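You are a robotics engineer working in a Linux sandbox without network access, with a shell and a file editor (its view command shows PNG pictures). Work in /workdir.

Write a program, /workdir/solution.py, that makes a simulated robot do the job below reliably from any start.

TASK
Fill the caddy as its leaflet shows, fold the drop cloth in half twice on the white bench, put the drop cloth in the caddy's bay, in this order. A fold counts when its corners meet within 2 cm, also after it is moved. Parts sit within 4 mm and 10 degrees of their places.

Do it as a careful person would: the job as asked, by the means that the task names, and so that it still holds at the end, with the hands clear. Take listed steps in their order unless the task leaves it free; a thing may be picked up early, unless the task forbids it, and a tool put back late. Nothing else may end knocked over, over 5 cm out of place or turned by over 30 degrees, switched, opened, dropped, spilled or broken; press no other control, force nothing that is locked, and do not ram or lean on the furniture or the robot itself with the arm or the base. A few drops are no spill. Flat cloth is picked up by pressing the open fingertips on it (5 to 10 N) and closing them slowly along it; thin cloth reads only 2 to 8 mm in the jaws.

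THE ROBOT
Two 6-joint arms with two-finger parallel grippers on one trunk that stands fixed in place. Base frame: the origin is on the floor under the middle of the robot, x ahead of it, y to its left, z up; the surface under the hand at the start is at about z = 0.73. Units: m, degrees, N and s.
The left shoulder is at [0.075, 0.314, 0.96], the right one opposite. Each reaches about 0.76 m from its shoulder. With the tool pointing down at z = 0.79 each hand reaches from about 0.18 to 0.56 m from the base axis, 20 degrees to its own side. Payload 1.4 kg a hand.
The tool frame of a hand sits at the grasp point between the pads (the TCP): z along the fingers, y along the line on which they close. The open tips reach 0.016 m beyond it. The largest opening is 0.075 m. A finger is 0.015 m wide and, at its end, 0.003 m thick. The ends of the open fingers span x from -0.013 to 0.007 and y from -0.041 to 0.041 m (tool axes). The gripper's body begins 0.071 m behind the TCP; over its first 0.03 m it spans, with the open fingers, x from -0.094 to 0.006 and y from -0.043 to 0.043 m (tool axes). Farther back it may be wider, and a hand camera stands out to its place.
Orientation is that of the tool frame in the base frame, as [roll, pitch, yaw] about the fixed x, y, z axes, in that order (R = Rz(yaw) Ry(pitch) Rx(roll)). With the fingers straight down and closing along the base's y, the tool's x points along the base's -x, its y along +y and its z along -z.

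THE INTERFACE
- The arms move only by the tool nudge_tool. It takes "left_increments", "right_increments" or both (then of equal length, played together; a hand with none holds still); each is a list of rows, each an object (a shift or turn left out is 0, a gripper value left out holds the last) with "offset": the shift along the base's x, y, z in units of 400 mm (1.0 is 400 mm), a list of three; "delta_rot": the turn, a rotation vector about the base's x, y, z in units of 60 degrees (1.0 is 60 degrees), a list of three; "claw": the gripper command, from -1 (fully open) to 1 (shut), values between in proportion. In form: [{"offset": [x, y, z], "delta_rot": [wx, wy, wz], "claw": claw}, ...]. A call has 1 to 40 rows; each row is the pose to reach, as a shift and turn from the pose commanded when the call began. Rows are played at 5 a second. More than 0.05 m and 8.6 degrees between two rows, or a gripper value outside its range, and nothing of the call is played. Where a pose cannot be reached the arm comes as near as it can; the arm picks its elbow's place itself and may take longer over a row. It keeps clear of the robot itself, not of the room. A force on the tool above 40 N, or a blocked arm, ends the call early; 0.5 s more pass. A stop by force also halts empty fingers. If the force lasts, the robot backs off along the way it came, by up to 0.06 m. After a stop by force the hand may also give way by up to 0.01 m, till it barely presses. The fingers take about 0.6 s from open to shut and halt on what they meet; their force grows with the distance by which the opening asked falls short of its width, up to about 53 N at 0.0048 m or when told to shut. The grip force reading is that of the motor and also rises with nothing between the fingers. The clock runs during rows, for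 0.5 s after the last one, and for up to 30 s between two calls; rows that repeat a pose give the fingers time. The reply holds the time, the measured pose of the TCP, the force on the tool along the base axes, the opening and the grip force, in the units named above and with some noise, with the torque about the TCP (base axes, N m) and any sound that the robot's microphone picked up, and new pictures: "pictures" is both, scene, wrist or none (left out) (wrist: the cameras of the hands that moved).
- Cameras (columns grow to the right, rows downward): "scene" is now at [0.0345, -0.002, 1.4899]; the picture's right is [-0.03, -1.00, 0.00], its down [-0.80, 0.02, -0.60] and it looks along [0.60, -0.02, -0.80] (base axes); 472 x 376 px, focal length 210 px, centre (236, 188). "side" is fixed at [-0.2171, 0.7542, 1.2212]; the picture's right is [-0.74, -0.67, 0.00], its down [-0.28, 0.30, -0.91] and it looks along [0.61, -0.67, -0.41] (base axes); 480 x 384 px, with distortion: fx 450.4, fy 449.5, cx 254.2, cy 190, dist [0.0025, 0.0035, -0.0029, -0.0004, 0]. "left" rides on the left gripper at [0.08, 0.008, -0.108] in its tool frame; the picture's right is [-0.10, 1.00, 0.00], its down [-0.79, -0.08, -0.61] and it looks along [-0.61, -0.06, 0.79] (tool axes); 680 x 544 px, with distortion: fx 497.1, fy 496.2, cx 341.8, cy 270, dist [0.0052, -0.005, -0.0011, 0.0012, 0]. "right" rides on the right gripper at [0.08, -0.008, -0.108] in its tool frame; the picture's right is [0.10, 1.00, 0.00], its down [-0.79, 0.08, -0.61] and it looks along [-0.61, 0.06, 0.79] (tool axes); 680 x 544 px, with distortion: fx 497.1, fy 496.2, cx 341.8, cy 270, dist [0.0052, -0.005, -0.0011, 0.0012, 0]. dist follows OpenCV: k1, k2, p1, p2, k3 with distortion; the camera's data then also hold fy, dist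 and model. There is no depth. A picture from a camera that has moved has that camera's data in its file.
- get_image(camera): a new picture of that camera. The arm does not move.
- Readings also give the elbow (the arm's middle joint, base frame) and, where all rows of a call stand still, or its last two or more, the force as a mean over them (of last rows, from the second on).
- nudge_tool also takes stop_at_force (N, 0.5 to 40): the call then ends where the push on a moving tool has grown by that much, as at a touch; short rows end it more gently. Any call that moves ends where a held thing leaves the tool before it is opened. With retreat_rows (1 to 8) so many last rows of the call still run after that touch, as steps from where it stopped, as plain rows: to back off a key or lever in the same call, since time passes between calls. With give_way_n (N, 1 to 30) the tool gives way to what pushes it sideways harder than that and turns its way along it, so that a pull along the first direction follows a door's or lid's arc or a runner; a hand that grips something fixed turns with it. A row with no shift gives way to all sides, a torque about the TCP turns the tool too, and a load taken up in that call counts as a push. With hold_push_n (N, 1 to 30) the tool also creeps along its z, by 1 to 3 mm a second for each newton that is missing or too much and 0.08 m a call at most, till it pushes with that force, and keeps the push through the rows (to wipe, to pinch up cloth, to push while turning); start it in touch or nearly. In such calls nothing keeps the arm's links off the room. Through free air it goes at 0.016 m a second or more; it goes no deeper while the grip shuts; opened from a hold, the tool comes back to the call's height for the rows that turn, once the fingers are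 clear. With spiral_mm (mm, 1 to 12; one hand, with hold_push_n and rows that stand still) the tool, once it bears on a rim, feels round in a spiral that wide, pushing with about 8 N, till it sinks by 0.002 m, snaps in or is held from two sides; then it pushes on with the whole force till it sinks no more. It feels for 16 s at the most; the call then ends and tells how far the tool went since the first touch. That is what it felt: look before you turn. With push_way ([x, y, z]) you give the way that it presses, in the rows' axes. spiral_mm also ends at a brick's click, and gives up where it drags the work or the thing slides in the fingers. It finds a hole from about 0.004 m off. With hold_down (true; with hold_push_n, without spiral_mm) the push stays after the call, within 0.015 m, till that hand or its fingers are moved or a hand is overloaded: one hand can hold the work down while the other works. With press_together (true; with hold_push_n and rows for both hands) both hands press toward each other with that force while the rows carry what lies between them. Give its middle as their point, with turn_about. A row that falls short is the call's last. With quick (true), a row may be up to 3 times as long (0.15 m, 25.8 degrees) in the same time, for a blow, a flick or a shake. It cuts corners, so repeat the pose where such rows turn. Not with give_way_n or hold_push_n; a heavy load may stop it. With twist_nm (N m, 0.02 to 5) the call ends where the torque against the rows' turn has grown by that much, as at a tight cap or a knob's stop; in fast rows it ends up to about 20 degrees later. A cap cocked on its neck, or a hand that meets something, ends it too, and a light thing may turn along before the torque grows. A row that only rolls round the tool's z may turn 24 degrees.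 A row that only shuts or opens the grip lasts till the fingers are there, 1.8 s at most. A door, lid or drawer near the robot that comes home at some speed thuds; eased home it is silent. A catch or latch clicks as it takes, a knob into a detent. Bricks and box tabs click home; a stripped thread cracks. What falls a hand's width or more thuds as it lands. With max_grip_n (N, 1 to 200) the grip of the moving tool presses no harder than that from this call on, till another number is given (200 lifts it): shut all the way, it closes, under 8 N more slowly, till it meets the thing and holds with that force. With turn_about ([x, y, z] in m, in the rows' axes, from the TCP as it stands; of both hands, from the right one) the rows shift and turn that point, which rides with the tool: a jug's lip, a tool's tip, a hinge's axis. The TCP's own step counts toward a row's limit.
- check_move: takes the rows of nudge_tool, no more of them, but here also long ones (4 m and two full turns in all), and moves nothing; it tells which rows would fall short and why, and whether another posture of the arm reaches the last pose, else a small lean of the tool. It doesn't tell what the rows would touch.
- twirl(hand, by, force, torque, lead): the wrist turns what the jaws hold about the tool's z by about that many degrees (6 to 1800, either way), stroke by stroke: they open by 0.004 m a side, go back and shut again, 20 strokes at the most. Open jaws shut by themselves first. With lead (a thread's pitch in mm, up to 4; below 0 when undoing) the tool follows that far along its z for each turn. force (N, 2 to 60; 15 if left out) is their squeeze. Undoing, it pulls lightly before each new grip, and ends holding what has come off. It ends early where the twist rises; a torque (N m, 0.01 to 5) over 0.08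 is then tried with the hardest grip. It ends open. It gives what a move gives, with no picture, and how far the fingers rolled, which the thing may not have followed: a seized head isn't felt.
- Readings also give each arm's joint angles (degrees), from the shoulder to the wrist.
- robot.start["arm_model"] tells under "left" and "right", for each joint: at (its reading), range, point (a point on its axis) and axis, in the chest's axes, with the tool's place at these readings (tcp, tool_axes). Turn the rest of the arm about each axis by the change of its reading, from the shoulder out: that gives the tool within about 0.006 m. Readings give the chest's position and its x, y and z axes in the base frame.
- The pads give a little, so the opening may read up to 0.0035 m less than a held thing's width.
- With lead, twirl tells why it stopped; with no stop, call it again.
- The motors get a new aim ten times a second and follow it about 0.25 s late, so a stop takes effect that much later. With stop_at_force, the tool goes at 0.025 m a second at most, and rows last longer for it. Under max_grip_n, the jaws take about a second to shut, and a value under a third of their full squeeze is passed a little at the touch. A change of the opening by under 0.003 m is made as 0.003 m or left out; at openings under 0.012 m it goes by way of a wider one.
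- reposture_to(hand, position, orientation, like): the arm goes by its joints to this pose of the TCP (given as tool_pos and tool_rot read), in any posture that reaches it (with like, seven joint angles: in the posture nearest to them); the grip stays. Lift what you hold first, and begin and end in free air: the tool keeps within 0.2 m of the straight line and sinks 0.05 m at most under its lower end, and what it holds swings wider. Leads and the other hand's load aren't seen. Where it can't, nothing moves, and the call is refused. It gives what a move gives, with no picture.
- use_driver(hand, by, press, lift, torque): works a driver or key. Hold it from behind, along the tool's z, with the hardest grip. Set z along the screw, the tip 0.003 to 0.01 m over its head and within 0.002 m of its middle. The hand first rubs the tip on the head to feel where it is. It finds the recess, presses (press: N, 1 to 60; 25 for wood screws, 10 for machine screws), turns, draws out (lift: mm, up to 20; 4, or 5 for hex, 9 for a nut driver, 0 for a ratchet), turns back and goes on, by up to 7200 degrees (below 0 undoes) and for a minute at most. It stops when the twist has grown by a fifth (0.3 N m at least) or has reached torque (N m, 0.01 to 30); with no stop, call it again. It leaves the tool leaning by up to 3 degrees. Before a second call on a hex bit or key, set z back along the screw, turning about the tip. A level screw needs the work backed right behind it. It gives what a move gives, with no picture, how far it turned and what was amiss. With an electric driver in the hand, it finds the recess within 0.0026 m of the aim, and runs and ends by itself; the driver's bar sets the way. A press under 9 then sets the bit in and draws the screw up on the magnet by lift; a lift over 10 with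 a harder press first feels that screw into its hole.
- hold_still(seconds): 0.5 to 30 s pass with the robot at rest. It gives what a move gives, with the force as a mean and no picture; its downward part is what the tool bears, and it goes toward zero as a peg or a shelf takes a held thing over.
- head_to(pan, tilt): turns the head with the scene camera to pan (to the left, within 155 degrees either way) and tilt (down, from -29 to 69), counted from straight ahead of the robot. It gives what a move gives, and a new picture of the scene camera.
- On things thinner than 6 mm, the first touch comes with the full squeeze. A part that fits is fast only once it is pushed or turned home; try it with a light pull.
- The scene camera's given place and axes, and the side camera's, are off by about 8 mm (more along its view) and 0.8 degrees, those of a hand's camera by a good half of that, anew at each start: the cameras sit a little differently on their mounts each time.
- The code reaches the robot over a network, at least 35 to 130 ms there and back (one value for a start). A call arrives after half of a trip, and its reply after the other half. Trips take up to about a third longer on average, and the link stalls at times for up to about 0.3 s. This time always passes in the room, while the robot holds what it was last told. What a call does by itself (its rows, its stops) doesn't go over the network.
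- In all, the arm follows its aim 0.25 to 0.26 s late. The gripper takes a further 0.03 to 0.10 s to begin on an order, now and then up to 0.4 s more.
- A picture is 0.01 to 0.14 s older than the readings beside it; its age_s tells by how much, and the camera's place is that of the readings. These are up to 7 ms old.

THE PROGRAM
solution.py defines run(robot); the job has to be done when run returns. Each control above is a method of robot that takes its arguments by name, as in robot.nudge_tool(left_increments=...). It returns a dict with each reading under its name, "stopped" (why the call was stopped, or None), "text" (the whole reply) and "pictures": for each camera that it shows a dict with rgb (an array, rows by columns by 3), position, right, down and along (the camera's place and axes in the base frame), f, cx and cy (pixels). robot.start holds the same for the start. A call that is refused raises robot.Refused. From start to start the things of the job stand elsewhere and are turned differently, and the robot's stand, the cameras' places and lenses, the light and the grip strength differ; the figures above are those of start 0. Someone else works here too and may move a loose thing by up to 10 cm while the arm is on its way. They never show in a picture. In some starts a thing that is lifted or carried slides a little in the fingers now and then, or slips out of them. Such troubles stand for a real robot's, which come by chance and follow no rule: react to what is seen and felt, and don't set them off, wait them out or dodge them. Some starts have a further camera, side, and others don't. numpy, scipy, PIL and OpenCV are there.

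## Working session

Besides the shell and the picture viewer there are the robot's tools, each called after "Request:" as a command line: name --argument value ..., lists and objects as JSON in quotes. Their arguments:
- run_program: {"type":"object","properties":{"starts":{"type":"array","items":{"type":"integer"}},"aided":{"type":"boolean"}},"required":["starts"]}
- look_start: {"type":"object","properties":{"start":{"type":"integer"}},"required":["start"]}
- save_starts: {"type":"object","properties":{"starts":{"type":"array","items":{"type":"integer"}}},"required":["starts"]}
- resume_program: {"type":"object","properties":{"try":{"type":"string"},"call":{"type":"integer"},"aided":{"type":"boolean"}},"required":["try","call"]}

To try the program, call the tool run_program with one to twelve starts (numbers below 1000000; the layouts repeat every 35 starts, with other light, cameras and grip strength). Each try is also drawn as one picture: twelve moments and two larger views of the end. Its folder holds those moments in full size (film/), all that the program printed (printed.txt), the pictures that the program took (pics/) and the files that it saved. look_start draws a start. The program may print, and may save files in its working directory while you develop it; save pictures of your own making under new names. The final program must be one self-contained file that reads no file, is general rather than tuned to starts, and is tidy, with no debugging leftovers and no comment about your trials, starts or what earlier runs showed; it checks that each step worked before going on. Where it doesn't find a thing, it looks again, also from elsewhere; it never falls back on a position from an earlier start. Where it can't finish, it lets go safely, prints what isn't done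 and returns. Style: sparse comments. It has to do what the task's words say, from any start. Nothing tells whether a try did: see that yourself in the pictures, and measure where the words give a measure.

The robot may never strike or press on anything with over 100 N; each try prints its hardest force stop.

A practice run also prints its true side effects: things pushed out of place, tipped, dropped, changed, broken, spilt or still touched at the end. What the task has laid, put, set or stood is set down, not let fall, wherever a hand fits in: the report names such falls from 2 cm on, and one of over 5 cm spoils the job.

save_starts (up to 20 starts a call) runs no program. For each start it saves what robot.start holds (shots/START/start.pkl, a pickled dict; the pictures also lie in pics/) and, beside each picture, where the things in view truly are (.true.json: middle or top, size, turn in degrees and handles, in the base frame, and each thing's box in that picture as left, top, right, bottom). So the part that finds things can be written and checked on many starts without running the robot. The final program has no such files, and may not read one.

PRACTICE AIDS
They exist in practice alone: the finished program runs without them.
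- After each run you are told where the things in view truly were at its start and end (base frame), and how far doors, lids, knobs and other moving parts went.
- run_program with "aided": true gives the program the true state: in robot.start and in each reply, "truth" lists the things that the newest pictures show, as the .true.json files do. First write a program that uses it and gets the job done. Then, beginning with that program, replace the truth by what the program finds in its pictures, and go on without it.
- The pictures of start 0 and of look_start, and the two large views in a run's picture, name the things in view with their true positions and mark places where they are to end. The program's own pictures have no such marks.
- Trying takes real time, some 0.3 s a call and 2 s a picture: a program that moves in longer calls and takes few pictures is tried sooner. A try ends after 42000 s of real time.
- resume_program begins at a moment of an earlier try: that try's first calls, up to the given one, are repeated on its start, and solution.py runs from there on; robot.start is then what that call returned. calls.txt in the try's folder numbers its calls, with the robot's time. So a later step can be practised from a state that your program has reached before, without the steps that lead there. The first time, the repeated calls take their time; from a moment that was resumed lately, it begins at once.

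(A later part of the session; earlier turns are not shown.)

Request:
run_program --starts '[1,2,12,18,16,10,7,13,3,9,19,15]' --aided true

```text
start 1: the program ran to its end; ended at 465 s after 285 calls; force stops 0; side effects: drop cloth is still touched; picture: runs/041_start1/film.png
truly, at the start (base frame, m): paint caddy middle [0.388, -0.405, 0.748], turned -81.0 degrees; red paint pot middle [0.282, 0.275, 0.764], turned -7.0 degrees; yellow paint pot middle [0.55, 0.272, 0.745], turned 87.0 degrees; green paint pot middle [0.23, 0.196, 0.764], turned 110.0 degrees; blue paint pot middle [0.359, 0.35, 0.752], turned -53.0 degrees; black paint pot middle [0.302, 0.342, 0.752], turned 129.0 degrees; stencil brush middle [0.475, 0.298, 0.791], turned -90.0 degrees; stencil brush middle [0.475, 0.246, 0.791], turned -90.0 degrees; stencil brush middle [0.475, 0.194, 0.791], turned -90.0 degrees; drop cloth middle [0.395, -0.02, 0.731], its own corners [[0.195, 0.127, 0.731], [0.197, -0.168, 0.731], [0.593, -0.166, 0.731], [0.593, 0.125, 0.731]], 99% lying open; white bench top [0.495, -0.27, 0.73], turned -90.0 degrees; caddy's bay top [0.442, -0.397, 0.736], turned -81.0 degrees; brown project board middle [0.37, 0.245, 0.745], turned -90.0 degrees; paint caddy leaflet middle [0.714, -0.039, 0.863], turned -90.0 degrees
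truly, at the end (base frame, m): paint caddy middle [0.388, -0.405, 0.748], turned -81.0 degrees; red paint pot middle [0.282, 0.275, 0.764], turned -7.0 degrees; yellow paint pot middle [0.55, 0.272, 0.745], turned 87.0 degrees; green paint pot middle [0.23, 0.196, 0.764], turned 110.0 degrees; blue paint pot middle [0.359, 0.35, 0.752], turned -53.0 degrees; black paint pot middle [0.302, 0.342, 0.752], turned 129.0 degrees; stencil brush middle [0.475, 0.298, 0.791], turned -90.0 degrees; stencil brush middle [0.475, 0.246, 0.791], turned -90.0 degrees; stencil brush middle [0.475, 0.194, 0.791], turned -90.0 degrees; drop cloth middle [0.454, -0.002, 0.754], its own corners [[0.346, -0.008, 0.746], [0.348, -0.052, 0.749], [0.348, -0.056, 0.742], [0.348, -0.024, 0.74]], 17% lying open; white bench top [0.495, -0.27, 0.73], turned -90.0 degrees; brown project board middle [0.37, 0.245, 0.745], turned -90.0 degrees; paint caddy leaflet middle [0.714, -0.039, 0.863], turned -90.0 degrees; tile collage leaflet middle [0.564, 0.03, 0.508], turned -90.0 degrees
ERR

start 2: the program ran to its end; ended at 420 s after 257 calls; force stops 0; side effects: none; picture: runs/041_start2/film.png
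truly, at the start (base frame, m): paint caddy middle [0.532, -0.352, 0.748], turned -73.0 degrees; red paint pot middle [0.638, 0.333, 0.745], turned 95.0 degrees; yellow paint pot middle [0.51, 0.31, 0.764], turned 71.0 degrees; green paint pot middle [0.354, 0.388, 0.745], turned 7.0 degrees; blue paint pot middle [0.295, 0.261, 0.752], turned -104.0 degrees; white paint pot middle [0.542, 0.205, 0.752], turned -159.0 degrees; black paint pot middle [0.552, 0.422, 0.752], turned 22.0 degrees; stencil brush middle [0.557, 0.351, 0.791], turned -84.0 degrees; stencil brush middle [0.563, 0.3, 0.791], turned -84.0 degrees; stencil brush middle [0.568, 0.248, 0.791], turned -84.0 degrees; drop cloth middle [0.445, 0.03, 0.731], its own corners [[0.245, 0.177, 0.731], [0.247, -0.118, 0.731], [0.643, -0.116, 0.731], [0.643, 0.175, 0.731]], 99% lying open; white bench top [0.545, -0.22, 0.73], turned -90.0 degrees; caddy's bay top [0.585, -0.336, 0.736], turned -73.0 degrees; brown project board middle [0.459, 0.288, 0.745], turned -84.0 degrees
truly, at the end (base frame, m): paint caddy middle [0.532, -0.352, 0.748], turned -73.0 degrees; red paint pot middle [0.638, 0.333, 0.745], turned 95.0 degrees; yellow paint pot middle [0.51, 0.31, 0.764], turned 71.0 degrees; green paint pot middle [0.354, 0.388, 0.745], turned 7.0 degrees; blue paint pot middle [0.295, 0.261, 0.752], turned -104.0 degrees; white paint pot middle [0.542, 0.205, 0.752], turned -159.0 degrees; black paint pot middle [0.552, 0.422, 0.752], turned 22.0 degrees; stencil brush middle [0.557, 0.351, 0.791], turned -84.0 degrees; stencil brush middle [0.563, 0.3, 0.791], turned -84.0 degrees; stencil brush middle [0.568, 0.248, 0.791], turned -84.0 degrees; drop cloth middle [0.598, -0.328, 0.739], its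 own corners [[0.543, -0.429, 0.737], [0.537, -0.426, 0.743], [0.542, -0.433, 0.741], [0.546, -0.432, 0.738]], 27% lying open; white bench top [0.545, -0.22, 0.73], turned -90.0 degrees; caddy's bay top [0.585, -0.336, 0.736], turned -73.0 degrees

start 12: the program ran to its end; ended at 324 s after 190 calls; force stops 0; side effects: none; picture: runs/041_start12/film.png
truly, at the start (base frame, m): paint caddy middle [0.463, -0.342, 0.748], turned -95.0 degrees; red paint pot middle [0.3, 0.4, 0.752], turned 131.0 degrees; yellow paint pot middle [0.246, 0.281, 0.764], turned 99.0 degrees; green paint pot middle [0.268, 0.222, 0.764], turned -112.0 degrees; blue paint pot middle [0.575, 0.367, 0.752], turned 54.0 degrees; white paint pot middle [0.485, 0.413, 0.752], turned -81.0 degrees; black paint pot middle [0.553, 0.236, 0.752], turned -104.0 degrees; stencil brush middle [0.487, 0.341, 0.791], turned -87.0 degrees; stencil brush middle [0.49, 0.289, 0.791], turned -87.0 degrees; stencil brush middle [0.493, 0.237, 0.791], turned -87.0 degrees; drop cloth middle [0.445, 0.03, 0.731], its own corners [[0.245, 0.177, 0.731], [0.247, -0.118, 0.731], [0.643, -0.116, 0.731], [0.643, 0.175, 0.731]], 99% lying open; white bench top [0.545, -0.22, 0.73], turned -90.0 degrees; caddy's bay top [0.518, -0.347, 0.736], turned -95.0 degrees; brown project board middle [0.385, 0.283, 0.745], turned -87.0 degrees
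truly, at the end (base frame, m): paint caddy middle [0.463, -0.342, 0.748], turned -95.0 degrees; red paint pot middle [0.3, 0.4, 0.752], turned 131.0 degrees; yellow paint pot middle [0.246, 0.281, 0.764], turned 99.0 degrees; green paint pot middle [0.268, 0.222, 0.764], turned -112.0 degrees; blue paint pot middle [0.575, 0.367, 0.752], turned 54.0 degrees; white paint pot middle [0.485, 0.413, 0.752], turned -81.0 degrees; black paint pot middle [0.553, 0.236, 0.752], turned -104.0 degrees; stencil brush middle [0.487, 0.341, 0.791], turned -87.0 degrees; stencil brush middle [0.49, 0.289, 0.791], turned -87.0 degrees; stencil brush middle [0.493, 0.237, 0.791], turned -87.0 degrees; drop cloth middle [0.52, -0.338, 0.745], its own corners [[0.427, -0.394, 0.737], [0.427, -0.395, 0.744], [0.429, -0.401, 0.742], [0.431, -0.402, 0.739]], 22% lying open; white bench top [0.545, -0.22, 0.73], turned -90.0 degrees; caddy's bay top [0.518, -0.347, 0.736], turned -95.0 degrees

start 18: the program ran to its end; ended at 293 s after 147 calls; force stops 0; side effects: drop cloth is still touched; picture: runs/041_start18/film.png
truly, at the start (base frame, m): paint caddy middle [0.55, -0.425, 0.748], turned 172.0 degrees; red paint pot middle [0.39, 0.203, 0.752], turned -174.0 degrees; yellow paint pot middle [0.358, 0.411, 0.745], turned -4.0 degrees; green paint pot middle [0.613, 0.23, 0.752], turned 85.0 degrees; blue paint pot middle [0.571, 0.407, 0.752], turned -103.0 degrees; white paint pot middle [0.479, 0.429, 0.752], turned -103.0 degrees; black paint pot middle [0.508, 0.265, 0.764], turned 114.0 degrees; stencil brush middle [0.55, 0.352, 0.791], turned -90.0 degrees; stencil brush middle [0.55, 0.3, 0.791], turned -90.0 degrees; stencil brush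 middle [0.55, 0.248, 0.791], turned -90.0 degrees; drop cloth middle [0.495, 0.03, 0.731], its own corners [[0.295, 0.177, 0.731], [0.297, -0.118, 0.731], [0.693, -0.116, 0.731], [0.693, 0.175, 0.731]], 99% lying open; white bench top [0.595, -0.22, 0.73], turned -90.0 degrees; caddy's bay top [0.542, -0.479, 0.736], turned 172.0 degrees; brown project board middle [0.445, 0.3, 0.745], turned -90.0 degrees
truly, at the end (base frame, m): paint caddy middle [0.55, -0.425, 0.748], turned 172.0 degrees; red paint pot middle [0.393, 0.206, 0.752], turned -174.0 degrees; yellow paint pot middle [0.358, 0.411, 0.745], turned -4.0 degrees; green paint pot middle [0.613, 0.23, 0.752], turned 85.0 degrees; blue paint pot middle [0.571, 0.407, 0.752], turned -103.0 degrees; white paint pot middle [0.479, 0.429, 0.752], turned -103.0 degrees; black paint pot middle [0.508, 0.265, 0.764], turned 114.0 degrees; stencil brush middle [0.55, 0.352, 0.791], turned -90.0 degrees; stencil brush middle [0.55, 0.3, 0.791], turned -90.0 degrees; stencil brush middle [0.55, 0.248, 0.791], turned -90.0 degrees; drop cloth middle [0.449, 0.052, 0.751], its own corners [[0.34, 0.012, 0.742], [0.34, -0.002, 0.751], [0.347, -0.007, 0.736], [0.348, 0.008, 0.738]], 19% lying open; white bench top [0.595, -0.22, 0.73], turned -90.0 degrees; caddy's bay top [0.542, -0.479, 0.736], turned 172.0 degrees; brown project board middle [0.445, 0.3, 0.745], turned -90.0 degrees; paint caddy leaflet middle [0.808, -0.02, 0.863], turned -88.0 degrees
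ERR

start 16: the program ran to its end; ended at 334 s after 180 calls; force stops 0; side effects: none; picture: runs/041_start16/film.png
truly, at the start (base frame, m): paint caddy middle [0.483, -0.393, 0.748], turned 79.0 degrees; red paint pot middle [0.581, 0.352, 0.752], turned 19.0 degrees; yellow paint pot middle [0.272, 0.334, 0.752], turned 32.0 degrees; green paint pot middle [0.412, 0.368, 0.752], turned 144.0 degrees; blue paint pot middle [0.596, 0.193, 0.752], turned -18.0 degrees; white paint pot middle [0.401, 0.254, 0.764], turned 37.0 degrees; black paint pot middle [0.237, 0.202, 0.764], turned -17.0 degrees; stencil brush middle [0.474, 0.279, 0.791], turned -95.0 degrees; stencil brush middle [0.47, 0.227, 0.791], turned -95.0 degrees; stencil brush middle [0.466, 0.176, 0.791], turned -95.0 degrees; drop cloth middle [0.445, -0.02, 0.731], its own corners [[0.245, 0.127, 0.731], [0.247, -0.168, 0.731], [0.643, -0.166, 0.731], [0.643, 0.125, 0.731]], 99% lying open; white bench top [0.545, -0.27, 0.73], turned -90.0 degrees; caddy's bay top [0.429, -0.383, 0.736], turned 79.0 degrees; brown project board middle [0.365, 0.236, 0.745], turned -95.0 degrees
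truly, at the end (base frame, m): paint caddy middle [0.483, -0.393, 0.748], turned 79.0 degrees; red paint pot middle [0.581, 0.352, 0.752], turned 19.0 degrees; yellow paint pot middle [0.272, 0.334, 0.752], turned 32.0 degrees; green paint pot middle [0.412, 0.368, 0.752], turned 144.0 degrees; blue paint pot middle [0.596, 0.193, 0.752], turned -18.0 degrees; white paint pot middle [0.401, 0.254, 0.764], turned 37.0 degrees; black paint pot middle [0.237, 0.202, 0.764], turned -17.0 degrees; stencil brush middle [0.474, 0.279, 0.791], turned -95.0 degrees; stencil brush middle [0.47, 0.227, 0.791], turned -95.0 degrees; stencil brush middle [0.466, 0.176, 0.791], turned -95.0 degrees; drop cloth middle [0.42, -0.369, 0.744], its own corners [[0.321, -0.433, 0.737], [0.34, -0.451, 0.744], [0.347, -0.455, 0.741], [0.343, -0.452, 0.737]], 25% lying open; white bench top [0.545, -0.27, 0.73], turned -90.0 degrees; caddy's bay top [0.429, -0.383, 0.736], turned 79.0 degrees

start 10: the program ran to its end; ended at 356 s after 187 calls; force stops 0; side effects: none; picture: runs/041_start10/film.png
truly, at the start (base frame, m): paint caddy middle [0.422, -0.251, 0.748], turned -87.0 degrees; red paint pot middle [0.428, 0.433, 0.752], turned -69.0 degrees; yellow paint pot middle [0.332, 0.404, 0.752], turned 116.0 degrees; green paint pot middle [0.455, 0.204, 0.764], turned -52.0 degrees; blue paint pot middle [0.587, 0.3, 0.752], turned 168.0 degrees; white paint pot middle [0.597, 0.213, 0.745], turned 92.0 degrees; black paint pot middle [0.214, 0.221, 0.745], turned -87.0 degrees; stencil brush middle [0.509, 0.325, 0.791], turned -90.0 degrees; stencil brush middle [0.509, 0.273, 0.791], turned -90.0 degrees; stencil brush middle [0.51, 0.221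, 0.791], turned -90.0 degrees; drop cloth middle [0.456, 0.039, 0.731], its own corners [[0.262, 0.194, 0.732], [0.252, -0.101, 0.731], [0.648, -0.114, 0.731], [0.661, 0.171, 0.734]], 100% lying open; caddy's bay top [0.477, -0.248, 0.736], turned -87.0 degrees; brown project board middle [0.404, 0.273, 0.745], turned -90.0 degrees
truly, at the end (base frame, m): paint caddy middle [0.422, -0.251, 0.748], turned -87.0 degrees; red paint pot middle [0.428, 0.433, 0.752], turned -69.0 degrees; yellow paint pot middle [0.332, 0.404, 0.752], turned 116.0 degrees; green paint pot middle [0.455, 0.204, 0.764], turned -52.0 degrees; blue paint pot middle [0.587, 0.3, 0.752], turned 168.0 degrees; white paint pot middle [0.597, 0.213, 0.745], turned 92.0 degrees; black paint pot middle [0.214, 0.221, 0.745], turned -87.0 degrees; stencil brush middle [0.509, 0.325, 0.791], turned -90.0 degrees; stencil brush middle [0.509, 0.273, 0.791], turned -90.0 degrees; stencil brush middle [0.51, 0.221, 0.791], turned -90.0 degrees; drop cloth middle [0.471, -0.235, 0.745], its own corners [[0.395, -0.321, 0.737], [0.396, -0.319, 0.743], [0.402, -0.326, 0.741], [0.402, -0.328, 0.738]], 25% lying open; white bench top [0.545, -0.22, 0.73], turned -90.0 degrees; caddy's bay top [0.477, -0.248, 0.736], turned -87.0 degrees

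start 7: the program ran to its end; ended at 425 s after 265 calls; force stops 0; side effects: none; picture: runs/041_start7/film.png
truly, at the start (base frame, m): paint caddy middle [0.419, -0.316, 0.748], turned -94.0 degrees; red paint pot middle [0.333, 0.286, 0.764], turned 71.0 degrees; yellow paint pot middle [0.566, 0.276, 0.752], turned 147.0 degrees; green paint pot middle [0.38, 0.372, 0.752], turned 52.0 degrees; blue paint pot middle [0.483, 0.399, 0.752], turned -45.0 degrees; white paint pot middle [0.235, 0.415, 0.752], turned -143.0 degrees; black paint pot middle [0.268, 0.224, 0.764], turned -127.0 degrees; stencil brush middle [0.469, 0.334, 0.791], turned -85.0 degrees; stencil brush middle [0.474, 0.283, 0.791], turned -85.0 degrees; stencil brush middle [0.479, 0.231, 0.791], turned -85.0 degrees; drop cloth middle [0.431, 0.046, 0.732], its own corners [[0.24, 0.199, 0.75], [0.226, -0.092, 0.731], [0.623, -0.109, 0.731], [0.635, 0.181, 0.731]], 100% lying open; white bench top [0.545, -0.22, 0.73], turned -90.0 degrees; caddy's bay top [0.474, -0.319, 0.736], turned -94.0 degrees; brown project board middle [0.369, 0.273, 0.745], turned -85.0 degrees
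truly, at the end (base frame, m): paint caddy middle [0.419, -0.316, 0.748], turned -94.0 degrees; red paint pot middle [0.333, 0.286, 0.764], turned 71.0 degrees; yellow paint pot middle [0.566, 0.276, 0.752], turned 147.0 degrees; green paint pot middle [0.38, 0.372, 0.752], turned 52.0 degrees; blue paint pot middle [0.483, 0.399, 0.752], turned -45.0 degrees; white paint pot middle [0.235, 0.415, 0.752], turned -143.0 degrees; black paint pot middle [0.268, 0.224, 0.764], turned -127.0 degrees; stencil brush middle [0.469, 0.334, 0.791], turned -85.0 degrees; stencil brush middle [0.474, 0.283, 0.791], turned -85.0 degrees; stencil brush middle [0.479, 0.231, 0.791], turned -85.0 degrees; drop cloth middle [0.469, -0.303, 0.746], its own corners [[0.379, -0.368, 0.737], [0.382, -0.367, 0.742], [0.384, -0.374, 0.742], [0.379, -0.374, 0.738]], 22% lying open; white bench top [0.545, -0.22, 0.73], turned -90.0 degrees; caddy's bay top [0.474, -0.319, 0.736], turned -94.0 degrees

start 13: the program ran to its end; ended at 381 s after 230 calls; force stops 0; side effects: none; picture: runs/041_start13/film.png
truly, at the start (base frame, m): paint caddy middle [0.467, -0.285, 0.748], turned -172.0 degrees; red paint pot middle [0.314, 0.478, 0.752], turned 119.0 degrees; yellow paint pot middle [0.387, 0.371, 0.764], turned -169.0 degrees; green paint pot middle [0.574, 0.453, 0.752], turned -55.0 degrees; blue paint pot middle [0.566, 0.374, 0.752], turned -176.0 degrees; white paint pot middle [0.475, 0.53, 0.752], turned -91.0 degrees; black paint pot middle [0.427, 0.317, 0.764], turned -116.0 degrees; stencil brush middle [0.486, 0.424, 0.791], turned -94.0 degrees; stencil brush middle [0.483, 0.372, 0.791], turned -94.0 degrees; stencil brush middle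 [0.479, 0.32, 0.791], turned -94.0 degrees; drop cloth middle [0.445, 0.13, 0.731], its own corners [[0.245, 0.277, 0.731], [0.247, -0.018, 0.731], [0.643, -0.016, 0.731], [0.643, 0.275, 0.731]], 99% lying open; white bench top [0.545, -0.12, 0.73], turned -90.0 degrees; caddy's bay top [0.474, -0.34, 0.736], turned -172.0 degrees; brown project board middle [0.378, 0.38, 0.745], turned -94.0 degrees
truly, at the end (base frame, m): paint caddy middle [0.467, -0.285, 0.748], turned -172.0 degrees; red paint pot middle [0.314, 0.478, 0.752], turned 119.0 degrees; yellow paint pot middle [0.387, 0.371, 0.764], turned -169.0 degrees; green paint pot middle [0.574, 0.453, 0.752], turned -55.0 degrees; blue paint pot middle [0.566, 0.374, 0.752], turned -176.0 degrees; white paint pot middle [0.475, 0.53, 0.752], turned -91.0 degrees; black paint pot middle [0.427, 0.317, 0.764], turned -116.0 degrees; stencil brush middle [0.486, 0.424, 0.791], turned -94.0 degrees; stencil brush middle [0.483, 0.372, 0.791], turned -94.0 degrees; stencil brush middle [0.479, 0.32, 0.791], turned -94.0 degrees; drop cloth middle [0.482, -0.339, 0.747], its own corners [[0.404, -0.268, 0.737], [0.402, -0.264, 0.744], [0.396, -0.267, 0.742], [0.397, -0.27, 0.738]], 20% lying open; white bench top [0.545, -0.12, 0.73], turned -90.0 degrees; caddy's bay top [0.474, -0.34, 0.736], turned -172.0 degrees; brown project board middle [0.378, 0.38, 0.745], turned -94.0 degrees

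start 3: the program ran to its end; ended at 400 s after 227 calls; force stops 0; side effects: none; picture: runs/041_start3/film.png
truly, at the start (base frame, m): paint caddy middle [0.483, -0.323, 0.748], turned 82.0 degrees; red paint pot middle [0.518, 0.361, 0.752], turned 51.0 degrees; yellow paint pot middle [0.646, 0.196, 0.752], turned -145.0 degrees; green paint pot middle [0.62, 0.272, 0.752], turned 55.0 degrees; blue paint pot middle [0.488, 0.179, 0.764], turned -91.0 degrees; white paint pot middle [0.393, 0.356, 0.745], turned 176.0 degrees; black paint pot middle [0.305, 0.362, 0.752], turned -56.0 degrees; stencil brush middle [0.543, 0.273, 0.791], turned -94.0 degrees; stencil brush middle [0.539, 0.221, 0.791], turned -94.0 degrees; stencil brush middle [0.535, 0.169, 0.791], turned -94.0 degrees; drop cloth middle [0.495, -0.02, 0.731], its own corners [[0.295, 0.127, 0.731], [0.297, -0.168, 0.731], [0.693, -0.166, 0.731], [0.693, 0.125, 0.731]], 99% lying open; white bench top [0.595, -0.27, 0.73], turned -90.0 degrees; caddy's bay top [0.428, -0.316, 0.736], turned 82.0 degrees; brown project board middle [0.434, 0.229, 0.745], turned -94.0 degrees
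truly, at the end (base frame, m): paint caddy middle [0.483, -0.323, 0.748], turned 82.0 degrees; red paint pot middle [0.518, 0.361, 0.752], turned 51.0 degrees; yellow paint pot middle [0.646, 0.196, 0.752], turned -145.0 degrees; green paint pot middle [0.62, 0.272, 0.752], turned 55.0 degrees; blue paint pot middle [0.488, 0.179, 0.764], turned -91.0 degrees; white paint pot middle [0.393, 0.356, 0.745], turned 176.0 degrees; black paint pot middle [0.305, 0.362, 0.752], turned -56.0 degrees; stencil brush middle [0.543, 0.273, 0.791], turned -94.0 degrees; stencil brush middle [0.539, 0.221, 0.791], turned -94.0 degrees; stencil brush middle [0.535, 0.169, 0.791], turned -94.0 degrees; drop cloth middle [0.433, -0.316, 0.746], its own corners [[0.346, -0.384, 0.737], [0.34, -0.377, 0.744], [0.345, -0.389, 0.745], [0.35, -0.391, 0.738]], 24% lying open; white bench top [0.595, -0.27, 0.73], turned -90.0 degrees; caddy's bay top [0.428, -0.316, 0.736], turned 82.0 degrees

start 9: the program ran to its end; ended at 371 s after 191 calls; force stops 0; side effects: none; picture: runs/041_start9/film.png
truly, at the start (base frame, m): paint caddy middle [0.49, -0.295, 0.748], turned -86.0 degrees; red paint pot middle [0.347, 0.365, 0.752], turned 75.0 degrees; yellow paint pot middle [0.593, 0.386, 0.752], turned -2.0 degrees; green paint pot middle [0.468, 0.301, 0.764], turned -62.0 degrees; blue paint pot middle [0.326, 0.205, 0.764], turned -33.0 degrees; white paint pot middle [0.629, 0.299, 0.752], turned -100.0 degrees; black paint pot middle [0.463, 0.361, 0.752], turned 148.0 degrees; stencil brush middle [0.55, 0.302, 0.791], turned -90.0 degrees; stencil brush middle [0.55, 0.25, 0.791], turned -90.0 degrees; stencil brush middle [0.55, 0.198, 0.791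], turned -90.0 degrees; drop cloth middle [0.462, -0.002, 0.731], its own corners [[0.263, 0.145, 0.731], [0.264, -0.15, 0.731], [0.66, -0.148, 0.731], [0.66, 0.142, 0.731]], 99% lying open; white bench top [0.595, -0.27, 0.73], turned -90.0 degrees; caddy's bay top [0.544, -0.291, 0.736], turned -86.0 degrees; brown project board middle [0.445, 0.25, 0.745], turned -90.0 degrees
truly, at the end (base frame, m): paint caddy middle [0.49, -0.295, 0.748], turned -86.0 degrees; red paint pot middle [0.347, 0.365, 0.752], turned 75.0 degrees; yellow paint pot middle [0.593, 0.386, 0.752], turned -2.0 degrees; green paint pot middle [0.468, 0.301, 0.764], turned -62.0 degrees; blue paint pot middle [0.326, 0.205, 0.764], turned -33.0 degrees; white paint pot middle [0.629, 0.299, 0.752], turned -100.0 degrees; black paint pot middle [0.463, 0.361, 0.752], turned 148.0 degrees; stencil brush middle [0.55, 0.302, 0.791], turned -90.0 degrees; stencil brush middle [0.55, 0.25, 0.791], turned -90.0 degrees; stencil brush middle [0.55, 0.198, 0.791], turned -90.0 degrees; drop cloth middle [0.541, -0.28, 0.744], its own corners [[0.47, -0.361, 0.737], [0.467, -0.362, 0.742], [0.471, -0.369, 0.741], [0.477, -0.367, 0.738]], 22% lying open; white bench top [0.595, -0.27, 0.73], turned -90.0 degrees; caddy's bay top [0.544, -0.291, 0.736], turned -86.0 degrees

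start 19: the program ran to its end; ended at 429 s after 255 calls; force stops 0; side effects: none; picture: runs/041_start19/film.png
truly, at the start (base frame, m): paint caddy middle [0.52, -0.419, 0.748], turned 162.0 degrees; red paint pot middle [0.223, 0.27, 0.752], turned 121.0 degrees; yellow paint pot middle [0.344, 0.401, 0.752], turned 54.0 degrees; green paint pot middle [0.578, 0.287, 0.752], turned -173.0 degrees; blue paint pot middle [0.567, 0.359, 0.752], turned 11.0 degrees; white paint pot middle [0.211, 0.216, 0.752], turned 163.0 degrees; black paint pot middle [0.228, 0.353, 0.745], turned -90.0 degrees; stencil brush middle [0.5, 0.352, 0.791], turned -90.0 degrees; stencil brush middle [0.5, 0.3, 0.791], turned -90.0 degrees; stencil brush middle [0.5, 0.248, 0.791], turned -90.0 degrees; drop cloth middle [0.46, 0.03, 0.731], its own corners [[0.257, 0.173, 0.731], [0.265, -0.122, 0.731], [0.661, -0.112, 0.731], [0.655, 0.178, 0.731]], 100% lying open; white bench top [0.545, -0.22, 0.73], turned -90.0 degrees; caddy's bay top [0.503, -0.471, 0.736], turned 162.0 degrees; brown project board middle [0.395, 0.3, 0.745], turned -90.0 degrees
truly, at the end (base frame, m): paint caddy middle [0.52, -0.419, 0.748], turned 162.0 degrees; red paint pot middle [0.223, 0.27, 0.752], turned 121.0 degrees; yellow paint pot middle [0.344, 0.401, 0.752], turned 54.0 degrees; green paint pot middle [0.578, 0.287, 0.752], turned -173.0 degrees; blue paint pot middle [0.567, 0.359, 0.752], turned 11.0 degrees; white paint pot middle [0.211, 0.216, 0.752], turned 163.0 degrees; black paint pot middle [0.228, 0.353, 0.745], turned -90.0 degrees; stencil brush middle [0.5, 0.352, 0.791], turned -90.0 degrees; stencil brush middle [0.5, 0.3, 0.791],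 turned -90.0 degrees; stencil brush middle [0.5, 0.248, 0.791], turned -90.0 degrees; drop cloth middle [0.515, -0.475, 0.745], its own corners [[0.468, -0.377, 0.737], [0.472, -0.373, 0.742], [0.464, -0.374, 0.741], [0.464, -0.377, 0.738]], 22% lying open; white bench top [0.545, -0.22, 0.73], turned -90.0 degrees; caddy's bay top [0.503, -0.471, 0.736], turned 162.0 degrees

start 15: the program ran to its end; ended at 424 s after 233 calls; force stops 0; side effects: none; picture: runs/041_start15/film.png
truly, at the start (base frame, m): paint caddy middle [0.398, -0.405, 0.748], turned 14.0 degrees; red paint pot middle [0.582, 0.341, 0.745], turned 93.0 degrees; yellow paint pot middle [0.458, 0.252, 0.764], turned 102.0 degrees; green paint pot middle [0.354, 0.42, 0.752], turned -46.0 degrees; blue paint pot middle [0.591, 0.286, 0.752], turned 74.0 degrees; white paint pot middle [0.467, 0.431, 0.752], turned -70.0 degrees; black paint pot middle [0.412, 0.223, 0.764], turned -72.0 degrees; stencil brush middle [0.497, 0.347, 0.791], turned -85.0 degrees; stencil brush middle [0.502, 0.295, 0.791], turned -85.0 degrees; stencil brush middle [0.506, 0.243, 0.791], turned -85.0 degrees; drop cloth middle [0.445, 0.03, 0.731], its own corners [[0.245, 0.177, 0.731], [0.247, -0.118, 0.731], [0.643, -0.116, 0.731], [0.643, 0.175, 0.731]], 99% lying open; white bench top [0.545, -0.22, 0.73], turned -90.0 degrees; caddy's bay top [0.385, -0.351, 0.736], turned 14.0 degrees; brown project board middle [0.397, 0.286, 0.745], turned -85.0 degrees
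truly, at the end (base frame, m): paint caddy middle [0.398, -0.405, 0.748], turned 14.0 degrees; red paint pot middle [0.582, 0.341, 0.745], turned 93.0 degrees; yellow paint pot middle [0.458, 0.252, 0.764], turned 102.0 degrees; green paint pot middle [0.354, 0.42, 0.752], turned -46.0 degrees; blue paint pot middle [0.591, 0.286, 0.752], turned 74.0 degrees; white paint pot middle [0.467, 0.431, 0.752], turned -70.0 degrees; black paint pot middle [0.412, 0.223, 0.764], turned -72.0 degrees; stencil brush middle [0.497, 0.347, 0.791], turned -85.0 degrees; stencil brush middle [0.502, 0.295, 0.791], turned -85.0 degrees; stencil brush middle [0.506, 0.243, 0.791], turned -85.0 degrees; drop cloth middle [0.393, -0.347, 0.745], its own corners [[0.304, -0.28, 0.737], [0.302, -0.284, 0.743], [0.297, -0.286, 0.742], [0.3, -0.289, 0.738]], 22% lying open; white bench top [0.545, -0.22, 0.73], turned -90.0 degrees; caddy's bay top [0.385, -0.351, 0.736], turned 14.0 degrees
```

```bash
cd /workdir; ls; ls runs | tail -30
```

```text
__pycache__
dev
exp
log.txt
mk.sh
pics
runs
shots
solution.py
src
src_ctx19
src_ctx21
src_ctx22
src_ctx23
src_ctx24
src_ctx26
src_ctx28
src_ctx29
src_hang_anew
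start0
states
tile.py
v
039_start19
039_start2
039_start3
039_start5
039_start7
039_start8
040_start1
040_start10
040_start12
040_start13
040_start14
040_start16
040_start18
040_start2
040_start6
040_start7
040_start8
040_start9
041_start1
041_start10
041_start12
041_start13
041_start15
041_start16
041_start18
041_start19
041_start2
041_start3
041_start7
041_start9
```

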